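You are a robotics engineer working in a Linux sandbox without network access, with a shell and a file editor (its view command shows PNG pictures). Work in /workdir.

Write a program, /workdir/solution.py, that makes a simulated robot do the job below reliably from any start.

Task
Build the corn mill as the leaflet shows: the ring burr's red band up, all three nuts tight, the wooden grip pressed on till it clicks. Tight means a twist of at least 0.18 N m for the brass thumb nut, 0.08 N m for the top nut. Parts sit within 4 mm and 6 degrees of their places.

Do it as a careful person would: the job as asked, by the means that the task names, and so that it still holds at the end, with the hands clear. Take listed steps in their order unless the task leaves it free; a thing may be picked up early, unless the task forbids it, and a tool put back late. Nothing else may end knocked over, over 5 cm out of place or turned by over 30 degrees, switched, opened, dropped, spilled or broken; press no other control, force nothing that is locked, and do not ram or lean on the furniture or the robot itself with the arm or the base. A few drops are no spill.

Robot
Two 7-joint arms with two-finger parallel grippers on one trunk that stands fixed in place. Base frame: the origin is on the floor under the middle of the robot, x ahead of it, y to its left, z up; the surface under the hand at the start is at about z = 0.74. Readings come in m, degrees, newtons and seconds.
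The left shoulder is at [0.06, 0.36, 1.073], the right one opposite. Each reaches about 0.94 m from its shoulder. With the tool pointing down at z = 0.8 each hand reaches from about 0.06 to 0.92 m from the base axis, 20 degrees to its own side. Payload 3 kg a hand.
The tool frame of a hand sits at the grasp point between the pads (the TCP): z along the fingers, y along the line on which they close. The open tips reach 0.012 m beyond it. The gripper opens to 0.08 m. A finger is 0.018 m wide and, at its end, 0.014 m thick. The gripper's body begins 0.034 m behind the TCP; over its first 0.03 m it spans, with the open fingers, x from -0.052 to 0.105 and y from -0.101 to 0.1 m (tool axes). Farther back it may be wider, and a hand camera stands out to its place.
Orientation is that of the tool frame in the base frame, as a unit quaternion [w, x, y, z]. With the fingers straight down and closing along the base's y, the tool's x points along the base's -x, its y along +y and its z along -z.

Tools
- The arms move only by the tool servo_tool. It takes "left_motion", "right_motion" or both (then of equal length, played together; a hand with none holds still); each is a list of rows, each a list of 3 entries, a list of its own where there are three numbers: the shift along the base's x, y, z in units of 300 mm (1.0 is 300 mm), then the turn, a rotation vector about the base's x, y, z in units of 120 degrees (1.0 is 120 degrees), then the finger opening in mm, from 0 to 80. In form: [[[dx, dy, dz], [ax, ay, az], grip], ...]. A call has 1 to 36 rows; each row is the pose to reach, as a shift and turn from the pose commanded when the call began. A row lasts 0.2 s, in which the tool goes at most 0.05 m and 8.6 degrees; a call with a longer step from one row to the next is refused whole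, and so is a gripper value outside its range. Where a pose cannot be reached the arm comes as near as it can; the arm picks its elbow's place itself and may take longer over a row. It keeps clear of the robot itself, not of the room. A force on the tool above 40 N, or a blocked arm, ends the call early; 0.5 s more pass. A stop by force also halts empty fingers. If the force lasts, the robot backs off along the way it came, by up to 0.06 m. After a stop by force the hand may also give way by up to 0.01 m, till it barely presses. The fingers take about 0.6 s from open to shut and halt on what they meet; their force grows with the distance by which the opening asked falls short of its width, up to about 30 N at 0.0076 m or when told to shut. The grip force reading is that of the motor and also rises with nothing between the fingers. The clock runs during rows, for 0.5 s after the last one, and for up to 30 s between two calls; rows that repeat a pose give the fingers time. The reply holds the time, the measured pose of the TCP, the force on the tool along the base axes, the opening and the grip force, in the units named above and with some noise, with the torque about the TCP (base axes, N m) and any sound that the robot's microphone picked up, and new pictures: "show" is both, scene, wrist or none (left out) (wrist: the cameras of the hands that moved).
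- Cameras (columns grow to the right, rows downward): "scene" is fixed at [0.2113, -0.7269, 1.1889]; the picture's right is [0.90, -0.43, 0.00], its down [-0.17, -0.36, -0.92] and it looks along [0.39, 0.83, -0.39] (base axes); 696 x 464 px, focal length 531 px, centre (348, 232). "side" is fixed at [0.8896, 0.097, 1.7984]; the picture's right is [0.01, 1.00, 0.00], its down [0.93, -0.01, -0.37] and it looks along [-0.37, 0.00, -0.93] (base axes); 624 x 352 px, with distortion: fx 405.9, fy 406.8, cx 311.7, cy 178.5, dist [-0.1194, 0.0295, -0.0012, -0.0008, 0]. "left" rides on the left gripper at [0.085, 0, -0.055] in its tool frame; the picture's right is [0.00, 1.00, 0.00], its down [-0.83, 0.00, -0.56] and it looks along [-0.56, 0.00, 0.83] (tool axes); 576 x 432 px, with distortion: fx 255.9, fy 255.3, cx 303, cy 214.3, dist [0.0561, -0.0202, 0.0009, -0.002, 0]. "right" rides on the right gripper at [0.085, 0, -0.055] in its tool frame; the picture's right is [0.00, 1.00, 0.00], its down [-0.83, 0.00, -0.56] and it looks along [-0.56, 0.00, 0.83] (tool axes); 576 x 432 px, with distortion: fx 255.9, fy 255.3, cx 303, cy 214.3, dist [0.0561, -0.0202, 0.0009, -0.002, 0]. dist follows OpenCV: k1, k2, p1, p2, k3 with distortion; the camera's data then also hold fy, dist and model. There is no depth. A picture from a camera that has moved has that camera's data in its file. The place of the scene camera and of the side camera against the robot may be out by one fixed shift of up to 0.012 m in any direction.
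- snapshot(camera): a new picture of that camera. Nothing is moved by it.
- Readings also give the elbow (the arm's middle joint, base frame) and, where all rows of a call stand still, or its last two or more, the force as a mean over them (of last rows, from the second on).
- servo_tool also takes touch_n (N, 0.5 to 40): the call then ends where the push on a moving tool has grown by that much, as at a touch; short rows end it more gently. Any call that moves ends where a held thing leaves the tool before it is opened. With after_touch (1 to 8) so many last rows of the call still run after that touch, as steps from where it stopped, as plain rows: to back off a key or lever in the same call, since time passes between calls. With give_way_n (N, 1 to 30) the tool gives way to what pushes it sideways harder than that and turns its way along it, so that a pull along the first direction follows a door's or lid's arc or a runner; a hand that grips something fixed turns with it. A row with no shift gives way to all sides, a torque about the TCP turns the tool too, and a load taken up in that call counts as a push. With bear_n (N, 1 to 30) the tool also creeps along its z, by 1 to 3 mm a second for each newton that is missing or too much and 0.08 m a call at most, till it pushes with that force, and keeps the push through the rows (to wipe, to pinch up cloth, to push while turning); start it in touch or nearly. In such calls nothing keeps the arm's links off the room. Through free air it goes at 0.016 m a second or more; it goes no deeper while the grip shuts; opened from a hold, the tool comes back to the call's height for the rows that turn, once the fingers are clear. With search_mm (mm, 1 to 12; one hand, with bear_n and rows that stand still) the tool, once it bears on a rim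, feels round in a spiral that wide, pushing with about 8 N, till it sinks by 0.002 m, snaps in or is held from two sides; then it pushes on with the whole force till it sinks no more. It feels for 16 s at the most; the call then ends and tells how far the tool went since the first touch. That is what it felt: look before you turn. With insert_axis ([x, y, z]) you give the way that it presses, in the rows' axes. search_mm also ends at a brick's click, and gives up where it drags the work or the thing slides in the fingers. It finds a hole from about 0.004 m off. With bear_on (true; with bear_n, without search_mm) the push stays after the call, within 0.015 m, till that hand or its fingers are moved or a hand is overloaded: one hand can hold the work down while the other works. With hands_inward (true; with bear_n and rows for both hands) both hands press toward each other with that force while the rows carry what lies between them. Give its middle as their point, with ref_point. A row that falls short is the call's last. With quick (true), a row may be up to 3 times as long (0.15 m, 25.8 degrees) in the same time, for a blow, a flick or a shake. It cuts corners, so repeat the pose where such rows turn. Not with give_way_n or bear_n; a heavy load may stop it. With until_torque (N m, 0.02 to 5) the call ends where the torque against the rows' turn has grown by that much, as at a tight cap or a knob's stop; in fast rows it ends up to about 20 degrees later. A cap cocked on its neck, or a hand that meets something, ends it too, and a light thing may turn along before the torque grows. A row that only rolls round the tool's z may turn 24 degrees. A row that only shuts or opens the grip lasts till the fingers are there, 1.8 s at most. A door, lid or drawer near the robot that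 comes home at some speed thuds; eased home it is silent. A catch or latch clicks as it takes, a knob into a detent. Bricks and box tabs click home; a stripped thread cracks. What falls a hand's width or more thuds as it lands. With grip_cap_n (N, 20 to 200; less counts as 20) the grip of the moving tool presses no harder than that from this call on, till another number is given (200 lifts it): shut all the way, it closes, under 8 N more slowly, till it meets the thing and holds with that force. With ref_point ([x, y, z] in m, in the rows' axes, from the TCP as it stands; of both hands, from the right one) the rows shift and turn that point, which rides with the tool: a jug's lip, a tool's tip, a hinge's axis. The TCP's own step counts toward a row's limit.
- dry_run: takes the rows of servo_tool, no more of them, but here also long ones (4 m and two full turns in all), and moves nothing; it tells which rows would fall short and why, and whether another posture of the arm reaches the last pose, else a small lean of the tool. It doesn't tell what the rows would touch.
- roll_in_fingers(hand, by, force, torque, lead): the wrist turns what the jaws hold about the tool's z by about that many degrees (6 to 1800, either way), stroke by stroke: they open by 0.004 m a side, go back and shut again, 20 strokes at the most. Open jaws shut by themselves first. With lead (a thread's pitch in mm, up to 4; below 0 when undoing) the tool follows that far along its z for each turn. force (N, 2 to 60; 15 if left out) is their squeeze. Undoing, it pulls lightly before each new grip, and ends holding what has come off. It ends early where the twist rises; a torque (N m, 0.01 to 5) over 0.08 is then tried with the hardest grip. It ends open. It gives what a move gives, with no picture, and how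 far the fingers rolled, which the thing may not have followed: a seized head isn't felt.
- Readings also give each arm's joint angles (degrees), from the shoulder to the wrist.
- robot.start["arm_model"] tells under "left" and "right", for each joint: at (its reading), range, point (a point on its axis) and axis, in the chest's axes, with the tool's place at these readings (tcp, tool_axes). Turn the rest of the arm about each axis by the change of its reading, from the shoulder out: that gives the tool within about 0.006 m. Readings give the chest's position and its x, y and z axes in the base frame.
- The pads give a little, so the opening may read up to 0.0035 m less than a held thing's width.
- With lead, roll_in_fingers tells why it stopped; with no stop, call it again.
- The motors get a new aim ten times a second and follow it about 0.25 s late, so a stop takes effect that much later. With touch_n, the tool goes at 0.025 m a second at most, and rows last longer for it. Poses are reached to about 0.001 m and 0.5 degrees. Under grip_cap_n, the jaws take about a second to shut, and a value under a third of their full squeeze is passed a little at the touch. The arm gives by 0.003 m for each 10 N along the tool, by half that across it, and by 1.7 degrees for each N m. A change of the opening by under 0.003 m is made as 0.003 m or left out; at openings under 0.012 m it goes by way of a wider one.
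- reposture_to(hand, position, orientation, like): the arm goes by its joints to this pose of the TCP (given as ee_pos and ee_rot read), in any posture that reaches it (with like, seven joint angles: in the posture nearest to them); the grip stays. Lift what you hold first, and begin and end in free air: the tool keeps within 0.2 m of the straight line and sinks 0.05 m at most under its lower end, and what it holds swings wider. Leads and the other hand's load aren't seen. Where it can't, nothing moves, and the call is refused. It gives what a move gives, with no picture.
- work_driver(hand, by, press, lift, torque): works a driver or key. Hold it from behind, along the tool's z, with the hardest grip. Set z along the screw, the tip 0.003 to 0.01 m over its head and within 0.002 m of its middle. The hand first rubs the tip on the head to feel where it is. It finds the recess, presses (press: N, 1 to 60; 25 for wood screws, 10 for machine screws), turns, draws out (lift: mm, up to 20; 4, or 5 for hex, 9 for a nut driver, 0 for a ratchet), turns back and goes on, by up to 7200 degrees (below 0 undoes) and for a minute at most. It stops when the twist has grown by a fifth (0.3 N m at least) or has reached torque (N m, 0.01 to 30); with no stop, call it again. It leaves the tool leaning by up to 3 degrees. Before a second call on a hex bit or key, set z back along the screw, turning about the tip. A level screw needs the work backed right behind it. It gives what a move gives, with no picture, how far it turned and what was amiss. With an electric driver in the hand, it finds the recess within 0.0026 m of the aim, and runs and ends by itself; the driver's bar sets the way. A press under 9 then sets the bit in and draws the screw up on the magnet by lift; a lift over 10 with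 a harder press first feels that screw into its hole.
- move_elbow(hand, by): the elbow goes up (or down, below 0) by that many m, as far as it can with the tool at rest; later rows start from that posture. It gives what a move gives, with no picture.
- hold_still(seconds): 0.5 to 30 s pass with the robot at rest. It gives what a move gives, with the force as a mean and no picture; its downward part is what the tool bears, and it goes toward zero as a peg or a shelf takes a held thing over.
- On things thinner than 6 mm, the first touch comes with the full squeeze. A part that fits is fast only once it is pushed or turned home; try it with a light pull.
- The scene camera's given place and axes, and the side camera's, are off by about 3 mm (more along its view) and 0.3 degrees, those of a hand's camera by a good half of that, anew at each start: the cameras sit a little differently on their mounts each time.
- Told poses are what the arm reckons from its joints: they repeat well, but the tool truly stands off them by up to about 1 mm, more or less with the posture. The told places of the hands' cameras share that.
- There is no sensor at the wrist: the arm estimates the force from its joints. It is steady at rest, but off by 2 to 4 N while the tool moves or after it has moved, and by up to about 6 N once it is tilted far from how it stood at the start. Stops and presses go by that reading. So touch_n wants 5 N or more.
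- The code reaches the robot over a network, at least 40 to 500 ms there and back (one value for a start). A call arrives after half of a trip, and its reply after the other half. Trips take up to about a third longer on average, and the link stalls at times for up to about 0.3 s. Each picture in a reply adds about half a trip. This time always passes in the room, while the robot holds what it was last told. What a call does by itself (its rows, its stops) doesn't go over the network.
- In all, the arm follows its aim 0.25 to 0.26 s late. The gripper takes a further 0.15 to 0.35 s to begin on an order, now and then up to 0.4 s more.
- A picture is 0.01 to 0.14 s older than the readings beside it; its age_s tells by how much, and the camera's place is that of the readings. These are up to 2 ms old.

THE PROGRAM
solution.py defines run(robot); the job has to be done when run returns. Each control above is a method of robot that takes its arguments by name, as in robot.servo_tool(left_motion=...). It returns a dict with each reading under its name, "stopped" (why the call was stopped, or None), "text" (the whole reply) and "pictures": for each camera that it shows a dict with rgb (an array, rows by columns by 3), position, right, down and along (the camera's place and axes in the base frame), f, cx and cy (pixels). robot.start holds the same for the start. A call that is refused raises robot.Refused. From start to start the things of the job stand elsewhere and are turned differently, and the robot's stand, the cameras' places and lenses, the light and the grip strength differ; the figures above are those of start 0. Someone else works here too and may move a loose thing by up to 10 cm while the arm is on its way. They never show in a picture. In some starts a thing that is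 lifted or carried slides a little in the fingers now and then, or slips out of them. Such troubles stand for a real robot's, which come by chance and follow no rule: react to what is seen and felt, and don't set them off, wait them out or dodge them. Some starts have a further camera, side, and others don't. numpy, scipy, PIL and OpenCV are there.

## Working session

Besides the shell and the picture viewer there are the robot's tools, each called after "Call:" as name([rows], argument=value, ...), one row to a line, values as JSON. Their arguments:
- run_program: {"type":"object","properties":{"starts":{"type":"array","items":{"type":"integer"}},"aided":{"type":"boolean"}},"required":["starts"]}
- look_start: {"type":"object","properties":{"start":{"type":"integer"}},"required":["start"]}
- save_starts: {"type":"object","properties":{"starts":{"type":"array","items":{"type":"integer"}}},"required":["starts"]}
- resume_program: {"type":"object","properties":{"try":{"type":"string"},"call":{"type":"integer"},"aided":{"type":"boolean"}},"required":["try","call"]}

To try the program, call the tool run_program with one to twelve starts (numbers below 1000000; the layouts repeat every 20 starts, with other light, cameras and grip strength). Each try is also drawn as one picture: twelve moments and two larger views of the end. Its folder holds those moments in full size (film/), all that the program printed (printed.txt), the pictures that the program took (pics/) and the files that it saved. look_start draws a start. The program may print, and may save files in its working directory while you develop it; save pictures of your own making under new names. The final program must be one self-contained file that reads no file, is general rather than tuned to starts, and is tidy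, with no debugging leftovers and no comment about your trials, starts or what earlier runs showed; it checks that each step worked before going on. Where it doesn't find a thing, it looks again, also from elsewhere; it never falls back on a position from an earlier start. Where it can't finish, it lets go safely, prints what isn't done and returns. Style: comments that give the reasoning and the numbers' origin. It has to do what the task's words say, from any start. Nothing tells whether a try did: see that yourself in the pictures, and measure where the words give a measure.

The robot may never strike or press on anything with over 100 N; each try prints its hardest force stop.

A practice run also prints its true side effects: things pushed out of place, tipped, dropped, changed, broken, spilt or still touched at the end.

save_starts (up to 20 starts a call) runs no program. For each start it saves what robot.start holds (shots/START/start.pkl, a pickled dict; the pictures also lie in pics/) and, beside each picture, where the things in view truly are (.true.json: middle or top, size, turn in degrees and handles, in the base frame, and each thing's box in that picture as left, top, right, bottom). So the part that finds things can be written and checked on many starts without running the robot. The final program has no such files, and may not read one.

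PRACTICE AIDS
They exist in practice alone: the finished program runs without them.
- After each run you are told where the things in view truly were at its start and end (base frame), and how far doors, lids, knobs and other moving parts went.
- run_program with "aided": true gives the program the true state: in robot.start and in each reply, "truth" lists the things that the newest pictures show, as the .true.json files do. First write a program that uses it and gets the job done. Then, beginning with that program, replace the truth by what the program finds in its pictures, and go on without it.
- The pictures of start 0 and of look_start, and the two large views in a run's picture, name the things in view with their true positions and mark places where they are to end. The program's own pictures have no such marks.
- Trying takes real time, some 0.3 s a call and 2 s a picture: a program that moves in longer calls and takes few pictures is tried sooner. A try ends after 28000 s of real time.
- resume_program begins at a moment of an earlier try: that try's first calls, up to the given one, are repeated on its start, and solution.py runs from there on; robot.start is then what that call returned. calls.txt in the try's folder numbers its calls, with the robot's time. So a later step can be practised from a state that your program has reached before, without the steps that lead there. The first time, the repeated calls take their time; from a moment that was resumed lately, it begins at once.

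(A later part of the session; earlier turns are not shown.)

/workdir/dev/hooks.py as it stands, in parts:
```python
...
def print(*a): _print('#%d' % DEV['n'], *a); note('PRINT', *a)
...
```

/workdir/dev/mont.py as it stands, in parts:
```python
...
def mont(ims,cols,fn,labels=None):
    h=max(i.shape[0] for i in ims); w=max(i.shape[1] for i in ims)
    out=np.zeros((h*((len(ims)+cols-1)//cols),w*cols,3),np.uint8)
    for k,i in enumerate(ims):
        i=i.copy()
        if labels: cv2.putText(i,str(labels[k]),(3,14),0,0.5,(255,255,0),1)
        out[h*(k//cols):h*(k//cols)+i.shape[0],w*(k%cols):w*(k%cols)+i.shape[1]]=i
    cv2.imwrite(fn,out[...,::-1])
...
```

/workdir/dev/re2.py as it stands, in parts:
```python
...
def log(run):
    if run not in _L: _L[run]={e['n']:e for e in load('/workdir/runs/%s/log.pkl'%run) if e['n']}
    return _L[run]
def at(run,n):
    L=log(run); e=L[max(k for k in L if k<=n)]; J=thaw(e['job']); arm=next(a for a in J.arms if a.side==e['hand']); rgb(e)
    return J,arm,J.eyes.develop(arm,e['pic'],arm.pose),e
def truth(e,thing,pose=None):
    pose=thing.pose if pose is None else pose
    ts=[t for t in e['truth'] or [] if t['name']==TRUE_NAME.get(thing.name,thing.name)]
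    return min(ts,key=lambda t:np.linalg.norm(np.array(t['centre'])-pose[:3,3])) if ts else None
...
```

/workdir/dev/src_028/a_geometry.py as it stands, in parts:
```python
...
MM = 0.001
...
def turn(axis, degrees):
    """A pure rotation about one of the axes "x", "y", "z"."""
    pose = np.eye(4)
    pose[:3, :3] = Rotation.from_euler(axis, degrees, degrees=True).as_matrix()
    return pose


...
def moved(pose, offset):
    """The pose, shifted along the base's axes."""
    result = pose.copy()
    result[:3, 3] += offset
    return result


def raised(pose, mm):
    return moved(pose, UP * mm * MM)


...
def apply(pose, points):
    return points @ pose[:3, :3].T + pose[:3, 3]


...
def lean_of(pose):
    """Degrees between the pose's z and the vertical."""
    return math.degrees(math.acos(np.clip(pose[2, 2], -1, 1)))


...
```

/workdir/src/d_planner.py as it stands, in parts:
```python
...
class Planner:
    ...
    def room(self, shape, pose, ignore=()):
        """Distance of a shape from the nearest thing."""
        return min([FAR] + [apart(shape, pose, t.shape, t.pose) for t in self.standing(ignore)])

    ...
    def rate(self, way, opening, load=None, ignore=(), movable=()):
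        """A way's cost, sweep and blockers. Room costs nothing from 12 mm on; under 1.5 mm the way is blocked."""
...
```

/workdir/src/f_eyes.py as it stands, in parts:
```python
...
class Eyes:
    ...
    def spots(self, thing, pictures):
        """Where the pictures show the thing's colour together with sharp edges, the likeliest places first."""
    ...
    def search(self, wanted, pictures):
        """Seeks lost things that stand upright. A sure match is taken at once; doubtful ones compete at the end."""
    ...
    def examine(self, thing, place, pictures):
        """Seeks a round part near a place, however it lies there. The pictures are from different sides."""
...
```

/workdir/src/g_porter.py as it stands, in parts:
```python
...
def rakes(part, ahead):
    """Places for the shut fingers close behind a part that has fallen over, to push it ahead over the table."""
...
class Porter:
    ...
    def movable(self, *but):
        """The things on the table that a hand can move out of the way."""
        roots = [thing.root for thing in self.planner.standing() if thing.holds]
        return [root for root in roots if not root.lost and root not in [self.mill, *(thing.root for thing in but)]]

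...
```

View /workdir/runs/034_start362/film.png

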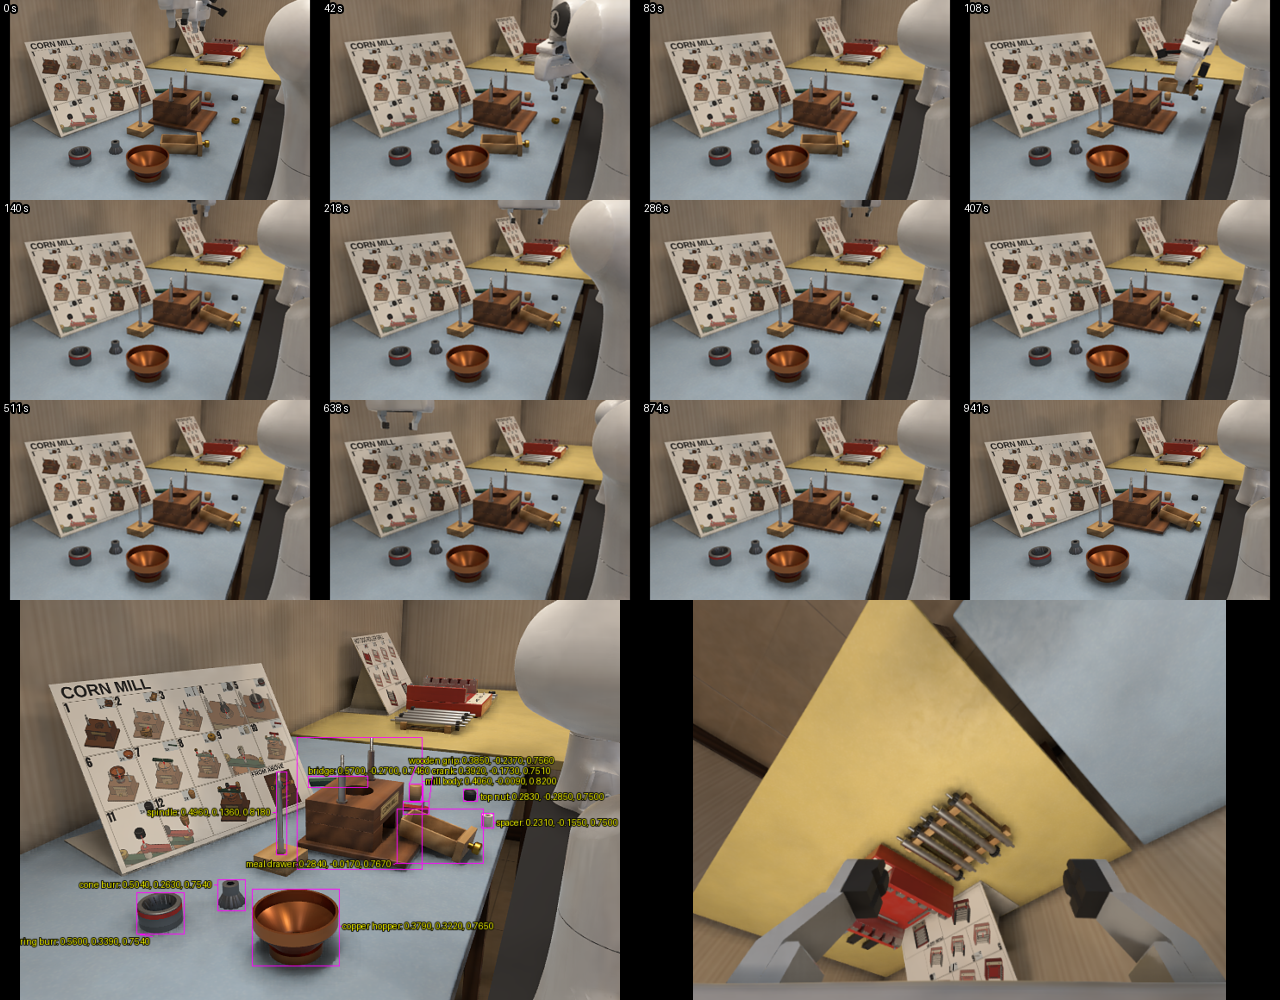

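```bash
cd /workdir; for s in 360 361 368; do echo == $s; grep -n "PLAN\|PRINT\|examine" runs/034_start$s/notes.txt | sed -n '/FORCED \(spindle\|top\)/,$p' | cut -c1-190 | head -24; done; cd dev; cat > t26.py <<'EOF'
from re2 import *
ims=[]
for run,n in (('034_start360',130),('034_start368',159),('034_start361',527),('034_start361',632)):
    L=log(run); ns=[k for k in sorted(L) if k<=n][-2:]
    for k in ns:
        J,arm,P,e=at(run,k); ims.append(cv2.resize(e['pic']['rgb'],(480,360)))
mont(ims,4,'/workdir/v/a.png')
EOF
python t26.py
```

```text
== 360
123:PRINT FORCED spindle from 90 mm, now [(92, 6)]
125:PRINT Trouble: the spindle slipped out of the fingers.
158:      examine [691.7 173.2 748.0] spindle [ -81.8 -163.4    9.8] yaw 1.3 lean 92.5 ERR[ -0.8  -1.4 -57.0]!! dyaw 2.4 truetilt 92 trueyaw 23.0 fell True ['0.23/267', '0.24/283', '0.18/371
159:PRINT Trouble: no hand gets at the spindle.
190:      examine [695.4 156.6 748.0] spindle [ -81.6 -163.1   11.2] yaw 20.4 lean 93.2 ERR[ -0.6  -1.1 -56.4]!! dyaw -8.5 truetilt 92 trueyaw 23.0 fell True ['0.18/327', '0.15/390', '0.15/5
191:PRINT Trouble: no hand gets at the spindle.
225:      examine [699.8 159.8 748.0] spindle LOST [ -81.6 -163.1    0.2] yaw 20.4 lean 0.0 ERR[ 36.3 -62.3   8.0]!! dyaw -8.5 truetilt 92 trueyaw 23.0 fell True ['0.18/392', '0.20/427', '0.
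238:      examine [577.2 475.0 748.0] spindle LOST [ -81.6 -163.1    0.2] yaw 20.4 lean 0.0 ERR[ 36.3 -62.3   8.0]!! dyaw -8.5 truetilt 92 trueyaw 23.0 fell True ['0.09/339', '0.10/402', '0.
259:      examine [766.6 -67.5 748.0] spindle [-258.2  191.0    8.0] yaw 8.1 lean 90.0 ERR[-130.1  221.0  -55.7]!! dyaw 9.2 truetilt 92 trueyaw 23.0 fell True ['0.18/276', '0.19/298', '0.20/
260:PRINT Trouble: no hand gets at the spindle.
301:      examine [705.8 142.0 748.0] spindle [ -79.2 -162.5    8.8] yaw 22.8 lean 92.0 ERR[  0.6  -1.3 -57.5]!! dyaw -6.1 truetilt 92 trueyaw 23.0 fell True ['0.16/275', '0.21/164', '0.18/2
302:PRINT Trouble: no hand gets at the spindle.
333:      examine [695.6 158.4 748.0] spindle [ -81.3 -163.1   13.2] yaw -8.5 lean 94.0 ERR[ -0.4  -1.4 -55.5]!! dyaw -7.4 truetilt 92 trueyaw 23.0 fell True ['0.17/342', '0.17/429', '0.16/3
334:PRINT Trouble: no hand gets at the spindle.
368:      examine [700.4 159.7 748.0] spindle [-227.1  -43.1    8.2] yaw 9.1 lean 90.2 ERR[-99.1 -13.0 -55.7]!! dyaw 10.2 truetilt 92 trueyaw 23.0 fell True ['0.21/456', '0.13/480', '0.08/48
369:PRINT Trouble: no hand gets at the spindle.
403:      examine [690.7 161.5 748.0] spindle [ -82.0 -163.1    9.7] yaw 12.8 lean 92.4 ERR[ -0.9  -1.1 -57.1]!! dyaw 13.9 truetilt 92 trueyaw 23.0 fell True ['0.21/300', '0.24/337', '0.15/3
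404:PRINT Trouble: no hand gets at the spindle.
405:PRINT Stopped, as no hand gets at the spindle. Not done: fit the spindle, fit the cone burr, fit the ring burr, fit the hopper, fit the bridge, put a thumb nut on, tighten that thumb nut
== 361
580:PRINT FORCED top nut from 115 mm, now [(180, 10)]
582:PRINT Trouble: the top nut slipped out of the fingers.
613:      examine [ 647.9 -132.0  749.6] top nut [129.8 173.7  19.3] yaw -88.2 lean 176.7 ERR[ 1.2 -0.3 -1.3] truetilt 180 trueyaw 101.0 fell True ['0.56/286', '0.57/290', '0.55/287', '0.57/
614:  PLAN top nut right hold 5 cost 9.3
626:PRINT Trouble: there is no room beside the top nut.
628:  PLAN top nut right hold 5 cost 6.0
633:PRINT Trouble: there is no room beside the top nut.
635:  PLAN top nut right hold 5 cost 7.0
640:PRINT Trouble: there is no room beside the top nut.
642:  PLAN top nut right hold 5 cost 7.9
647:PRINT Trouble: there is no room beside the top nut.
649:  PLAN top nut right hold 5 cost 9.0
690:      examine [ 673.8 -221.7  749.6] top nut [217.3 200.2  19.2] yaw 160.4 lean 179.3 ERR[ 1.0 -0.5 -1.4] truetilt 180 trueyaw 146.0 fell True ['0.56/284', '0.56/282', '0.54/279', '0.47/
691:  PLAN top nut right hold 5 cost 10.0
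700:PRINT Trouble: there is no room beside the top nut.
702:  PLAN top nut right hold 5 cost 10.8
707:PRINT Trouble: there is no room beside the top nut.
709:  PLAN top nut right hold 5 cost 11.7
741:      examine [ 749.8 -208.8  749.6] top nut [217.4 247.0  13.4] yaw 82.9 lean 93.1 ERR[-18.3  41.8   2.7]!! truetilt 180 trueyaw 163.0 fell True ['0.18/112', '0.27/107', '0.18/98', '0.2
742:PRINT Trouble: no hand gets at the top nut.
743:PRINT Stopped, as no hand gets at the top nut. Not done: put the top nut on, tighten the top nut, point the crank along the bridge, put the grip on, press the grip home.
== 368
127:PRINT FORCED spindle from 120 mm, now [(92, 6)]
129:PRINT Trouble: the spindle slipped out of the fingers.
162:      examine [443.1  90.7 748.0] spindle LOST [-91.8  67.9  -0.5] yaw -52.3 lean 0.0 ERR[-58.6 -90.1   8.0]!! dyaw 14.8 truetilt 92 trueyaw 173.0 fell True ['0.14/101', '0.13/319', '0.2
182:      examine [574.1  44.7 748.0] spindle [-107.4  177.5    6.6] yaw -12.7 lean 86.5 ERR[ -3.7   8.2 -52.1]!! dyaw -5.6 truetilt 92 trueyaw 173.0 fell True ['0.14/390', '0.31/292', '0.24
183:PRINT Trouble: no hand gets at the spindle.
219:      examine [584.8  19.9 748.0] spindle [-101.3  166.2   13.8] yaw -126.1 lean 94.6 ERR[  3.2   4.8 -54.9]!! dyaw 1.0 truetilt 92 trueyaw 173.0 fell True ['0.18/603', '0.11/410', '0.22
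220:PRINT Trouble: no hand gets at the spindle.
258:      examine [583.2  33.9 748.0] spindle [-104.3  163.9    7.6] yaw 92.4 lean 90.9 ERR[  0.4   3.5 -56.5]!! dyaw 9.5 truetilt 92 trueyaw 173.0 fell True ['0.24/410', '0.22/529', '0.50/1
259:PRINT Trouble: no hand gets at the spindle.
290:      examine [675.2  93.0 748.0] spindle LOST [-104.3  163.9   -0.5] yaw 92.4 lean 0.0 ERR[-71.0   5.9   8.0]!! dyaw 9.5 truetilt 92 trueyaw 173.0 fell True ['0.28/487', '0.28/427', '0.
307:      examine [315.2 303.6 748.0] spindle LOST [-104.3  163.9   -0.5] yaw 92.4 lean 0.0 ERR[-71.0   5.9   8.0]!! dyaw 9.5 truetilt 92 trueyaw 173.0 fell True ['0.15/389', '0.13/478', '0.
322:      examine [ 476.0 -430.8  748.0] spindle LOST [-104.3  163.9   -0.5] yaw 92.4 lean 0.0 ERR[-71.0   5.9   8.0]!! dyaw 9.5 truetilt 92 trueyaw 173.0 fell True ['0.08/369', '0.15/440', 
338:      examine [563.3 189.9 748.0] spindle LOST [-104.3  163.9   -0.5] yaw 92.4 lean 0.0 ERR[-71.0   5.9   8.0]!! dyaw 9.5 truetilt 92 trueyaw 173.0 fell True ['0.12/374', '0.08/384', '0.
367:      examine [579.7  40.7 748.0] spindle [-104.6  165.5    7.0] yaw 75.9 lean 88.3 ERR[ -0.1   2.8 -54.0]!! dyaw -7.0 truetilt 92 trueyaw 173.0 fell True ['0.17/646', '0.22/541', '0.12/
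368:PRINT Trouble: no hand gets at the spindle.
399:      examine [678.2  94.7 748.0] spindle LOST [-104.6  165.5   -0.5] yaw 75.9 lean 0.0 ERR[-71.4   7.5   8.0]!! dyaw -7.0 truetilt 92 trueyaw 173.0 fell True ['0.27/196', '0.24/251', '0
416:      examine [317.8 303.8 748.0] spindle LOST [-104.6  165.5   -0.5] yaw 75.9 lean 0.0 ERR[-71.4   7.5   8.0]!! dyaw -7.0 truetilt 92 trueyaw 173.0 fell True ['0.15/420', '0.11/557', '0
431:      examine [ 482.2 -423.8  748.0] spindle LOST [-104.6  165.5   -0.5] yaw 75.9 lean 0.0 ERR[-71.4   7.5   8.0]!! dyaw -7.0 truetilt 92 trueyaw 173.0 fell True ['0.13/499', '0.16/419',
445:      examine [442.8  88.7 748.0] spindle LOST [-104.6  165.5   -0.5] yaw 75.9 lean 0.0 ERR[-71.4   7.5   8.0]!! dyaw -7.0 truetilt 92 trueyaw 173.0 fell True ['0.24/342', '0.19/366', '0
477:      examine [580.5  38.6 748.0] spindle [-104.1  163.8    7.4] yaw 89.6 lean 90.2 ERR[  0.6   3.8 -55.9]!! dyaw 6.7 truetilt 92 trueyaw 173.0 fell True ['0.15/436', '0.22/534', '0.12/2
478:PRINT Trouble: no hand gets at the spindle.
509:      examine [680.3  95.8 748.0] spindle LOST [-104.1  163.8   -0.5] yaw 89.6 lean 0.0 ERR[-70.8   5.8   8.0]!! dyaw 6.7 truetilt 92 trueyaw 173.0 fell True ['0.30/422', '0.24/142', '0.
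525:      examine [313.7 305.2 748.0] spindle LOST [-104.1  163.8   -0.5] yaw 89.6 lean 0.0 ERR[-70.8   5.8   8.0]!! dyaw 6.7 truetilt 92 trueyaw 173.0 fell True ['0.09/432', '0.11/411', '0.
548:      examine [445.0  89.6 748.0] spindle LOST [-104.1  163.8   -0.5] yaw 89.6 lean 0.0 ERR[-70.8   5.8   8.0]!! dyaw 6.7 truetilt 92 trueyaw 173.0 fell True ['0.21/433', '0.25/265', '0.
```

View /workdir/v/a.png

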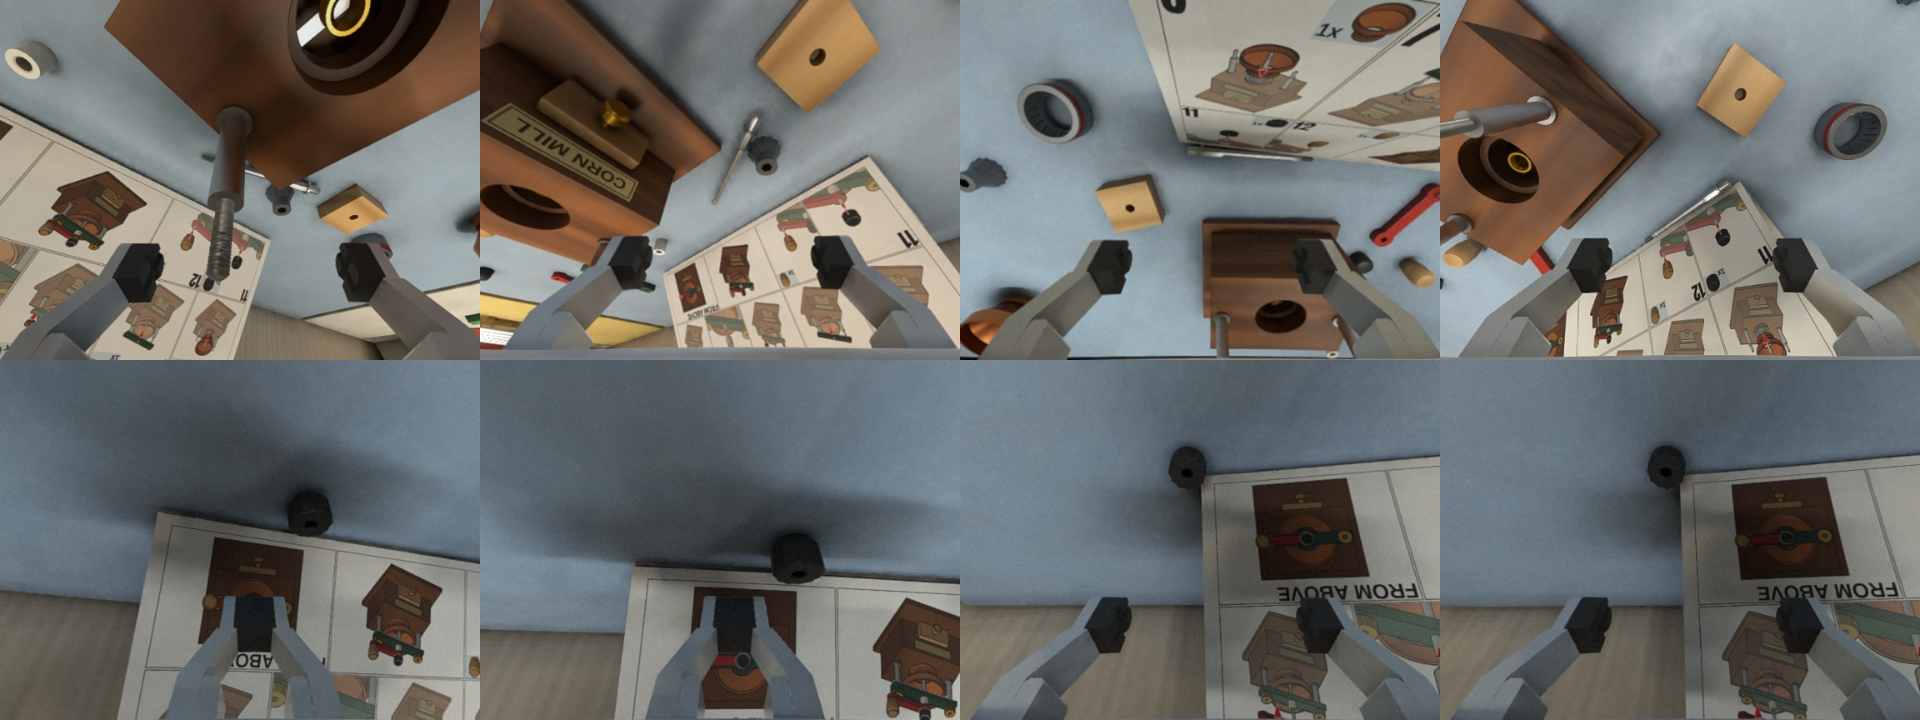

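```bash
cd /workdir; cat > dev/slipstat.py <<'EOF'
import glob,re
for f in sorted(glob.glob('/workdir/runs/*/notes.txt')):
    L=open(f).read().split('\n'); t0=None
    for i,l in enumerate(L):
        if re.search(r'pinch>set_grip|take>set_grip',l): m=re.search(r' t(\d+)',l); t0=int(m[1])
        if 'PRINT' in l and 'slipped out' in l and not any('FORCED' in x for x in L[max(0,i-3):i]):
            p=[x for x in L[max(0,i-4):i] if x.startswith('#')]
            if not p: continue
            p=p[-1]; t=int(re.search(r' t(\d+)',p)[1]); pos=re.search(r'p\[(.*?)\]',p)
            nxt=next((x for x in L[i:i+60] if re.match(r'\s+(search|examine) ',x) and 'ERR' in x and l.split('the ')[1].split(' slipped')[0] in x),'')
            tilt=re.search(r'truetilt (\d+)',nxt)
            print(f.split('/')[3],l.split('the ')[1].split(' slipped')[0],'dt',t-t0 if t0 else None,p.split()[3][-35:],pos and pos[1],'tilt',tilt and tilt[1])
EOF
python dev/slipstat.py; ls -d runs/0[12]* runs/03* | wc -l
```

```text
022_start300 bridge dt 4 stack>fetch>travel>reposture -162.6  163.8  159.7 tilt 180
023_start314 hopper dt 5 stack>fetch>travel>reposture -418.1 -102.9  160.1 tilt None
023_start314 hopper dt 3 stack>fetch>take -373.4 -168.5  114.1 tilt None
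028_start334 hopper dt 5 stack>fetch>travel>reposture -298.5  -68.3  176.9 tilt None
028_start340 spacer dt 4 stack>fetch>take -173.6   94.5   75.9 tilt None
028_start340 crank dt 8 stack>fetch>travel>reposture -99.2 160.7 380.6 tilt None
028_start340 crank dt 5 stack>fetch>take -96.7 154.9  63.6 tilt None
034_start362 drawer dt 14 insert_drawer   -0.6 -139.1   54.0 tilt 12
034_start364 crank dt 4 stack>fetch>take 191.5 -39.5  71.9 tilt None
034_start365 ring burr dt 4 stack>fetch>take -352.8   20.7   88.4 tilt None
034_start365 spacer dt 6 stack>fetch>travel>travel>reposture -42.2 125.0 113.2 tilt None
92
```

```bash
cd /workdir/dev; cat > t27.py <<'EOF'
from re2 import *
import matplotlib; matplotlib.use('Agg')
EOF
python t27.py 2>&1 | tail -1; cat > t27.py <<'EOF'
from re2 import *
def fallen(run,n,name):
    """the job as it was after the examination that ended with call n"""
    L=log(run); ns=[k for k in sorted(L) if k<=n]; close=ns[-3:]; J,arm,P0,e=at(run,ns[-4]); pics=[at(run,k)[2] for k in close]
    part=next(t for t in J.things if t.name==name and t.lost); cen=np.array(truth(e,part)['centre'])
    sp=J.eyes.spots(part,[P0]); J.eyes.examine(part,min(sp[:4],key=lambda s:np.linalg.norm(s-cen)),pics+[P0]); return J,part
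def plan_view(J,part,extra=(),r=0.25):
    c=apply(part.pose,part.shape.middle); im=np.full((600,600,3),255,np.uint8)
    px=lambda p:np.rint(np.c_[-(p[:,1]-c[1]),-(p[:,0]-c[0])]/r*300+300).astype(np.int32)
    for shape,pose,col in [(t.shape,t.pose,(255,0,0) if t is part else (0,0,0)) for t in J.things if t.pose is not None]+[(s,p,(0,0,255)) for s,p in extra]:
        for h in shape.hulls: cv2.polylines(im,[cv2.convexHull(px(apply(pose,h)))],True,col,1)
    return im
if __name__=='__main__':
    ims=[]; out=[]
    for run,n,name in (('034_start360',130,'spindle'),('034_start368',231,'spindle'),('034_start361',521,'top nut')):
        J,part=fallen(run,n,name); print(run,part.lost,lean_of(part.pose))
        ignore=[part,*J.movable()]; print(' room',J.planner.room(part.shape,part.pose,ignore)/MM)
        enough=min(3*MM,J.planner.room(part.shape,part.pose,ignore)-2*MM)
        for b in range(0,360,30):
            a=turn('z',b)[:3,0]; free=next((d for d in range(5,200,5) if J.planner.room(part.shape,moved(part.pose,d*MM*a),ignore)<enough),200)
            H=list(rakes(part,a)) if free>25 else []
            ok=[J.planner.rate([raised(part.pose@h.tool,60),part.pose@h.tool,moved(part.pose@h.tool,a*min(free,50)*MM)],0,None,[part],J.movable(part))[0]<np.inf for h in H]
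            print('  ',b,'free',free,'rakes',len(H),'clear',sum(ok))
        ims.append(plan_view(J,part))
    mont(ims,3,'/workdir/v/a.png')
EOF
grep -n "snap.*seek_fallen" ../runs/034_start361/notes.txt | head -3 | cut -c1-20; grep -n "snap.*seek_fallen" ../runs/034_start368/notes.txt | head -12 | cut -c1-12
```

```text
ModuleNotFoundError: No module named 'matplotlib'
202:#165 t293 snap f
206:#170 t302 snap f
210:#175 t313 snap f
149:#123 t22
154:#129 t23
161:#137 t25
169:#145 t28
173:#150 t29
181:#159 t31
207:#181 t38
214:#189 t40
218:#194 t41
242:#214 t48
250:#223 t50
257:#231 t51
```

```bash
cd /workdir; ls; ls src dev | head -120; wc -l src/*.py
```

```text
__pycache__
all_true.txt
dev
notes.txt
pics
proto
runs
shots
solution.py
src
start0
v
dev:
band.py
base.py
bodyfits.pkl
build.sh
cam.py
collect.py
cover.py
drops.py
e1.py
e2.py
e3.py
e4.py
e5.py
e6.py
ed.py
exam.py
exp.py
exp_cling.py
exp_drop.py
exp_right.py
exp_slip.py
hooks.py
kin.py
layouts.pkl
lib.py
logs.py
mock.py
mont.py
mounts.pkl
n.py
nut.py
pad.py
re2.py
refine.py
replay.py
resume.txt
rk.py
short.py
slips.txt
slipstat.py
sp0.py
sp1.py
sp2.py
sp3.py
sp_poses.pkl
src_023
src_024
src_028
surveys.py
sv2.py
t1.py
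t10.py
t11.py
t12.py
t13.py
t14.py
t15.py
t16.py
t17.py
t18.py
t19.py
t2.py
t20.py
t21.py
t22.py
t23.py
t24.py
t25.py
t26.py
t27.py
t3.py
t4.py
t5.py
t6.py
t7.py
t8.py
t9.py
t_a.py
t_e.py
t_exam.py
t_exam2.py
t_load.py
top.py
x.py

src:
a_geometry.py
b_shapes.py
c_arms.py
d_planner.py
e_fit.py
f_eyes.py
g_porter.py
h_job.py
   109 src/a_geometry.py
   269 src/b_shapes.py
   266 src/c_arms.py
   274 src/d_planner.py
   254 src/e_fit.py
   323 src/f_eyes.py
   414 src/g_porter.py
   434 src/h_job.py
  2343 total
```

```bash
cd /workdir; cat src/f_eyes.py
```

```text
# ---------------------------------------------------------------- finding things

CELL = 5 * MM  # the maps of the table are made of such cells
CELLS = np.stack(np.meshgrid(np.arange(0, 1.3, CELL), np.arange(-1, 1, CELL), TABLE, indexing="ij"), -1)[:, :, 0]
FOUND = 0.3  # the support from which a fit counts; right fits get 0.45 to 0.85
SEATED = 0.4  # a part that sits askew on its seat still gets about 0.3
UPRIGHT = 12  # degrees; a small part that stands may seem to lean by 9
SURE = 0.55  # no wrong fit gets this much


def map_table(pictures):
    """Two maps: where some picture shows the commonest colour before the robot, and where any looks at all."""
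    bare, viewed = np.zeros((2, *CELLS.shape[:2]), bool)
    for picture in pictures:
        pixels = picture.project(CELLS)
        seen = ((pixels > 0) & (pixels < picture.size - 1)).all(2)
        seen &= picture.sample(np.float32(picture.painted(picture.covers)), pixels) == 0
        tints = picture.sample(picture.tints, pixels)
        usual = np.median(tints[seen & (np.abs(CELLS[..., :2] - [0.55, 0]) < [0.2, 0.5]).all(2)], 0)
        bare |= seen & (np.linalg.norm(tints - usual, axis=2) < 0.11)
        viewed |= seen
    return bare, viewed


def find_table(bare, viewed):
    """The low and high corner of the work top, which stands square to the robot: the best run of bare strips."""
    corners = np.array([[0.4, -0.45], [0.7, 0.45]])
    for axis in (1, 0):
        band = (CELLS[..., 1 - axis] > corners[0, 1 - axis]) & (CELLS[..., 1 - axis] < corners[1, 1 - axis])
        share = (bare & band).sum(1 - axis) / np.maximum((viewed & band).sum(1 - axis), 1)
        balance = np.r_[0, np.cumsum(share - 0.3)]
        end = np.argmax(balance - np.minimum.accumulate(balance))
        corners[:, axis] = CELLS[0, 0, axis] + CELL * np.array([np.argmin(balance[:end]), end - 1])
    return corners


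def find_leaflet(bare, table):
    """Roughly where the leaflet stands: a patch of its size that is never seen bare, with bare table before it."""
    around = np.stack(np.meshgrid(*[np.arange(-60, 61) * CELL] * 2, 0, indexing="ij"), -1)[:, :, 0]
    allowed = (CELLS[..., 0] < table[1, 0] - 0.12) & ((CELLS[..., :2] > table[0]) & (CELLS[..., :2] < table[1])).all(2)
    matches = []
    for yaw in range(-135, -44, 3):  # it faces the robot, to be read
        x, y, _ = np.moveaxis(apply(turn("z", -yaw), around) / MM, -1, 0)
        under, near = (abs(x) < 210) & (y > 0) & (y < 120), (abs(x) < 250) & (y > -40) & (y < 80)
        score = cv2.filter2D(np.float32(bare), -1, np.float32(np.where(under, -1, near))) * allowed
        matches.append((score.max(), yaw, tuple(CELLS.reshape(-1, 3)[score.argmax(), :2])))
    _, yaw, place = max(matches)
    return on_table(*place, yaw)


def likeness(tints, tint):
    """How like a tint others are, from 0 to 1. Glare and shade change a colour's depth far more than its hue."""
    depth = math.hypot(*tint)
    deeper, aside = np.moveaxis((tints - tint) @ np.array([[tint[0], -tint[1]], [tint[1], tint[0]]]) / depth, -1, 0)
    return np.exp(-0.5 * ((deeper / (0.13 + 0.3 * depth)) ** 2 + (aside / (0.1 + 0.08 * depth)) ** 2))


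class Eyes:
    """The hands' cameras, and the places of the things as they show them."""

    def __init__(self, robot, arms, things):
        self.things = things
        self.table = None  # the low and high corner of the work top
        self.mounts = {}  # each camera's pose in its tool's axes
        for arm in arms:
            shot = robot.start["pictures"][arm.side]
            told = moved(np.eye(4), shot["position"])
            told[:3, :3] = Rotation.from_matrix(np.array([shot["right"], shot["down"], shot["along"]]).T).as_matrix()
            self.mounts[arm] = inverse(arm.pose) @ told

    def calibrate(self, arm, shots):
        """A camera sits some mm off its told place. Its pictures of its own finger tips tell by how much."""
        pictures, pads = [Picture(shot, self.mounts[arm]) for shot in shots], pad_edges(arm.opening)
        sight = unit(pads.middle - pictures[0].eye)
        starts = [scan(pads, moved(np.eye(4), depth * MM * sight), pictures, 6, 0.5, axes=across(sight))
                  for depth in np.arange(-6, 6.1, 1.5)]
        found = max((fit(pads, start, pictures, (4, 4, 4, 0, 0, 0), prior=np.eye(4), reaches=(2, 1.5, 1.5))
                     for start in starts), key=support_of)
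        self.mounts[arm] = inverse(found.pose) @ self.mounts[arm]

    @staticmethod
    def shoot(arm):
        """A picture is up to 0.14 s older than its readings, so the arm first has to be at rest."""
        arm.call("hold_still", seconds=0.5)
        return arm.call("snapshot", camera=arm.side)["pictures"][arm.side]

    def develop(self, arm, shot, pose):
        return Picture(shot, pose @ self.mounts[arm], [(finger_shape(round(arm.opening)), pose)])

    def look(self, arm):
        shot = self.shoot(arm)
        return self.develop(arm, shot, arm.pose)

    def known(self, but=None):
        """(shape, pose) of the things whose places are known."""
        return [(t.shape, t.pose) for t in self.things if t is not but and not t.root.lost]

    def covers(self, thing, pose):
        """The other things that are near enough to hide a part of this one."""
        return [(shape, at) for shape, at in self.known(thing)
                if gap(at, pose) < shape.radius + thing.shape.radius + 0.15]

    @staticmethod
    def colour_match(thing, pose, pictures, covers):
        """How well the best third of a thing has its colour, from 0.3 to 1; glare may wash out the rest."""
        if thing.tint is None:
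            return 1.0
        inside = apply(pose, thing.shape.inside)
        seen = [(picture, inside[picture.shows(inside, covers)]) for picture in pictures]
        tints = [picture.sample(picture.tints, picture.project(points)) for picture, points in seen if len(points)]
        share = np.percentile(likeness(np.vstack(tints), thing.tint), 70) if tints else 0.0
        return math.sqrt(0.1 + 0.9 * share)

    def measure(self, thing, pose, pictures, reach, yaws=(0,)):
        """Fits a thing that stands on the table within `reach` mm of a pose."""
        shape, covers = thing.shape, self.covers(thing, pose)
        probes = apply(pose, shape.inside[::1 + len(shape.inside) // 150])
        views = [picture.shows(probes, covers).mean() / picture.pixel_size(probes.mean(0)) for picture in pictures]
        pictures = [pictures[index] for index in np.argsort(views)[::-1][:3] if views[index] > 0.3 * max(views)]
        ends = (0, 180) if np.ptp(yaws) > 180 else (0,)  # the crank's two ends look much alike from afar
        while pictures:
            pose = scan(shape, pose, pictures[:2], reach, reach / 6, yaws, covers)
            if reach / 6 * MM < 2 * pictures[0].pixel_size(probes.mean(0)):  # from 2 pixels off, the fit takes over
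                break
            reach, yaws = reach / 3, np.linspace(-1, 1, 5) * np.ptp(yaws) / len(yaws) if len(yaws) > 1 else (0,)
        middle = apply(pose, shape.middle)
        fits = [fit(shape, spun(pose, yaw, middle), pictures, (5, 5, 0, 0, 0, 5 * thing.oriented), covers,
                    frame=moved(np.eye(4), middle)) for yaw in ends]
        found = max(fits, key=support_of)
        found.support *= self.colour_match(thing, found.pose, pictures, covers)
        return found

    def spots(self, thing, pictures):
        """Where the pictures show the thing's colour together with sharp edges, the likeliest places first."""
        found = []
        for picture in pictures:
            on_top = ((picture.ground[..., :2] > self.table[0]) & (picture.ground[..., :2] < self.table[1])).all(2)
            mask = cv2.erode(np.uint8(on_top), np.ones((7, 7))) * ~picture.painted(self.known() + picture.covers)
            size = thing.shape.radius / (picture.eye[2] - TABLE) * picture.lens[0, 0]
            sharp = np.clip(picture.ridges.max(0) / 128 - 0.6, 0, 1)  # without the grain
            colour, edges = (cv2.GaussianBlur(cv2.resize(image * mask, None, fx=0.25, fy=0.25,
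                                                         interpolation=cv2.INTER_AREA), (0, 0), 0.4 * size / 4)
                             for image in (likeness(picture.tints, thing.tint), sharp))
            weight = (colour + 0.1) * np.sqrt(edges * size)
            peaks = np.argwhere((weight == ndimage.maximum_filter(weight, size / 4 + 2)) & (weight > 0.15))
            if len(peaks):
                height = min(thing.shape.high - thing.shape.low) / 2 if thing.fell else thing.shape.middle[2]
                places = picture.on_plane(peaks[:, ::-1] * 4 + 1.5, TABLE + height)
                strayed = np.linalg.norm(places - thing.pose[:3, 3], axis=1) if thing.fell else 0  # few roll far
                found += zip(weight[tuple(peaks.T)] / (1 + strayed / 0.5), places)
        kept = []
        for _, place in sorted(found, key=lambda spot: -spot[0]):
            if all(np.linalg.norm(place - other) > 0.4 * thing.shape.radius + 5 * MM for other in kept):
                kept.append(place)
        return kept

    def settle(self, thing, pose):
        """Takes a pose for a lost thing's, unless another thing stands there."""
        for shape, at in self.known():
            # What fell leans on its neighbours, and may have pushed the light ones away.
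            overlap = 1 * MM if not thing.fell else FAR if shape.radius < 0.1 else 4 * MM
            if apart(thing.shape, pose, shape, at) < -overlap or gap(pose, at) < 12 * MM:
                return
        thing.pose, thing.lost = pose, False

    def search(self, wanted, pictures):
        """Seeks lost things that stand upright. A sure match is taken at once; doubtful ones compete at the end."""
        matches = []
        for thing in (thing for thing in wanted if not thing.fell):
            shape = thing.shape
            yaws = np.arange(0, thing.symmetry, 7.5) if thing.symmetry else (0,)
            for place in self.spots(thing, pictures)[:6]:
                pose = moved(np.eye(4), place - shape.middle)
                found = self.measure(thing, pose, pictures, 0.4 * shape.radius / MM + 6, yaws)
                if found.support > FOUND and found.points > 12:
                    matches.append((found, thing))
                    if found.support > SURE:
                        self.settle(thing, found.pose)
                if not thing.lost:
                    break
        for found, thing in sorted(matches, key=lambda match: -match[0].support):
            if thing.lost:
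                self.settle(thing, found.pose)

    def merit(self, thing, pictures, found):
        """Rates a fit of a fallen part. Several parts have much the same edges either way up, so more has to count."""
        pose = found.pose
        sunk = max(0.0, -thing.shape.height(pose) / MM - 3.5)
        merit = found.support + 0.06 * (lean_of(pose) < UPRIGHT) - 0.03 * sunk
        if thing.shape is RING:
            facing = [RED_BAND[~RING.hides(RED_BAND, apply(inverse(pose), picture.eye), -0.1 * MM)]
                      for picture in pictures]
            reds = [picture.sample(picture.tints, picture.project(apply(pose, points)))[:, 0]
                    for picture, points in zip(pictures, facing) if len(points)]
            merit += 0.5 * np.clip(np.percentile(np.hstack([0, *reds]), 75), 0, 0.3)  # 0 on steel, 0.3 on the band
        if thing.shape is SPINDLE:
            collar = fit(COLLAR, pose, pictures, (1, 1, 3, 0, 0, 0), [(SHAFT, pose)], reaches=(3, 2, 1.5))
            merit += 0.3 * (collar.support - 0.25)  # 0.1 without a collar, 0.4 with one
        return merit

    def examine(self, thing, place, pictures):
        """Seeks a round part near a place, however it lies there. The pictures are from different sides."""
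        shape, covers, fits = thing.shape, self.covers(thing, on_table(*place[:2])), []
        radius = shape.radius / MM
        step = min(radius / 7, np.median(shape.high - shape.low) / MM / 4, 6)
        sight = unit(pictures[0].eye - place)
        for lean in range(0, 181, 18):
            yaws = np.arange(0, 360, np.degrees(2 * step / radius)) if lean % 180 else (0,)
            pose = scan(shape, shape.laid(turn("y", lean), place), pictures[:1], 0.8 * radius, step, yaws, covers)
            # If it is propped on something, it is nearer to the first camera than it seemed.
            pose = scan(shape, moved(pose, 12 * MM * sight), pictures, 15, step, covers=covers,
                        axes=[sight, across(sight)[0]])
            fits.append(shake(shape, pose, pictures, step, covers))
        merit = partial(self.merit, thing, pictures)
        best = max(fits, key=merit).pose
        for pose in (best, best @ shift(z=shape.high[2] / MM) @ turn("x", 180)):  # either end may be the foot
            fits.append(shake(shape, pose, pictures, step / 2, covers))
            middle = apply(fits[-1].pose, shape.middle)
            fits.append(fit(shape, shape.laid(fits[-1].pose, middle), pictures, (4, 4, 0.3, 0.5, 0.5, 8), covers,
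                            moved(np.eye(4), middle)))
        found = max(fits, key=merit)
        if min(found.support, merit(found)) * self.colour_match(thing, found.pose, pictures, covers) > FOUND:
            on_top = shape.height(found.pose) < 5 * MM
            stands = on_top and lean_of(found.pose) < UPRIGHT
            attitude = np.eye(4) if stands else found.pose
            self.settle(thing, shape.laid(attitude, apply(found.pose, shape.middle)) if on_top else found.pose)
            thing.fell = thing.lost or not stands

    def confirm(self, thing, picture):
        """Measures a thing on the table anew. If it isn't where it was, the rest of the picture is searched."""
        yaws = np.degrees(np.linspace(-4, 4, 5) * MM / thing.shape.radius) if thing.oriented else (0,)
        found = self.measure(thing, thing.pose, [picture], 9, yaws)
        if found.support < SURE:  # a long thing that was shifted along its length still half fits its old place
            found = max(found, self.measure(thing, thing.pose, [picture], 36, 3 * np.array(yaws)), key=support_of)
        thing.lost = found.support < FOUND
        if thing.lost:
            self.search([thing], [picture])
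        else:
            thing.pose = found.pose

    def review(self, picture, but):
        """Confirms the other things that stand on the table near the camera and in plain view."""
        for thing in self.things:
            if thing is not but and thing.tint and thing.base is None and not thing.lost:
                points, covers = apply(thing.pose, thing.shape.inside), self.covers(thing, thing.pose)
                if gap(thing.pose, picture.pose) < 0.3 and picture.shows(points, covers).mean() > 0.8:
                    self.confirm(thing, picture)

    def refit(self, thing, picture, spread, start=None, **options):
        """Fits a thing near its pose (see `fit`)."""
        pose = thing.pose
        return fit(thing.shape, pose if start is None else start, [picture], spread, self.covers(thing, pose),
                   **{"prior": pose, **options})

    def measure_mill(self, body, picture):
        """The body's height is left a little free, to take up what the arm's own reckoning is out by."""
        if len(Outline(picture, body.shape, body.pose, self.covers(body, body.pose))) < 70:
            return  # from close by, the hopper may hide nearly all of it
        self.confirm(body, picture)
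        if body.lost:
            raise Trouble("the mill isn't where it was")
        level = on_table(*body.pose[:2, 3], yaw_of(body.pose))
        body.pose = self.refit(body, picture, (3, 3, 0.7, 0, 0, 2), body.pose, prior=level, reaches=(2, 1.5)).pose

    def measure_pin(self, pin, picture):
        """Leans the spindle or a post about its foot, till its top is where the picture shows it, if it does.

        The spindle does lean, by up to 3 mm. And what is measured right beside the fingers is hardly put out by the
        camera's errors.
        """
        pose = pin.pose
        shifted = scan(pin.shape, pose, [picture], 3.5, 0.7, covers=self.covers(pin, pose))
        x, y, _ = np.degrees((inverse(pose) @ shifted)[:3, 3] / (0.85 * pin.shape.high[2]))
        found = self.refit(pin, picture, (0.3, 0.3, 0, 1, 1, 0), pose @ turn("x", -y) @ turn("y", x),
                           reaches=(2, 1.5, 1.5))
        shows = found.support > FOUND and found.points > 12
        if shows:
            pin.pose = found.pose
        return shows

    def measure_load(self, part, picture):
        """How the held part sits in the fingers. It can slide down the pads and swing about the line between them."""
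        pose, tool, fits = part.pose, part.base.pose, []
        level, middle = moved(turn("z", yaw_of(tool)), tool[:3, 3]), apply(pose, part.shape.middle)
        for sag in range(0, 25, 6):
            prior = raised(pose, -sag)
            start = scan(part.shape, prior, [picture], 4.5, 0.75, axes=across(unit(middle - picture.eye)))
            fits.append(self.refit(part, picture, (1.2, 0.7, 4, 1, 4, part.oriented), start, frame=level, prior=prior))
        found = max(fits, key=evidence_of)
        if np.linalg.norm(apply(found.pose, part.shape.middle) - middle) < 2 * MM:
            # It hasn't slid. Then its depth is known better from where it stood than from its size in the picture.
            found = self.refit(part, picture, (0.5, 0.5, 0.5, 0.5, 2, 0.5 * part.oriented), found.pose, frame=level,
                               reaches=(2, 1.5))
        if found.support < FOUND:
            raise Trouble(f"the {part.name} doesn't show in the fingers as it should")
        part.pose = found.pose

    def measure_rise(self, part, picture, way):
        """Seeks a part all along the way (a vector) that it may be short of its seat, and gives the best fit."""
        pose, fits = part.pose, []
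        axes = unit(np.array([way, np.cross(way, pose[:3, 3] - picture.eye)]))
        spread = (1, 1, 2, 1.5, 1.5, part.oriented) if way[2] > np.hypot(*way[:2]) else (1, 2, 1, 1, 1, 1)
        for share in np.linspace(0, 1, 2 + int(np.linalg.norm(way) / (7 * MM))):
            start = moved(pose, share * way)
            start = scan(part.shape, start, [picture], 4, 1, covers=self.covers(part, pose), axes=axes)
            fits.append(self.refit(part, picture, spread, start, prior=start, reaches=(3, 2, 1.5)))
            if fits[-1].support > SURE and fits[-1].points > 25:
                break
        return max(fits, key=lambda found: found.support * min(found.points, 25))

    def measure_crank(self, crank, picture):
        """Tells whether the crank shows. It may point any way about the spindle, and droops by some degrees."""
        pose = moved(turn("y", 3.5), crank.pose[:3, 3])
        covers = self.covers(crank, pose)
        start = scan(crank.shape, pose, [picture], 1.5, 1.5, np.arange(0, 360, 2), covers, pivot=pose[:3, 3])
        found = self.refit(crank, picture, (0.7, 0.7, 0.5, 1, 1, 3), start, prior=start)
        # Its hub alone, with some 40 points, fits whichever way it points.
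        shows = found.support > SEATED and found.points > 100
        if shows:
            crank.pose = found.pose
        return shows
```

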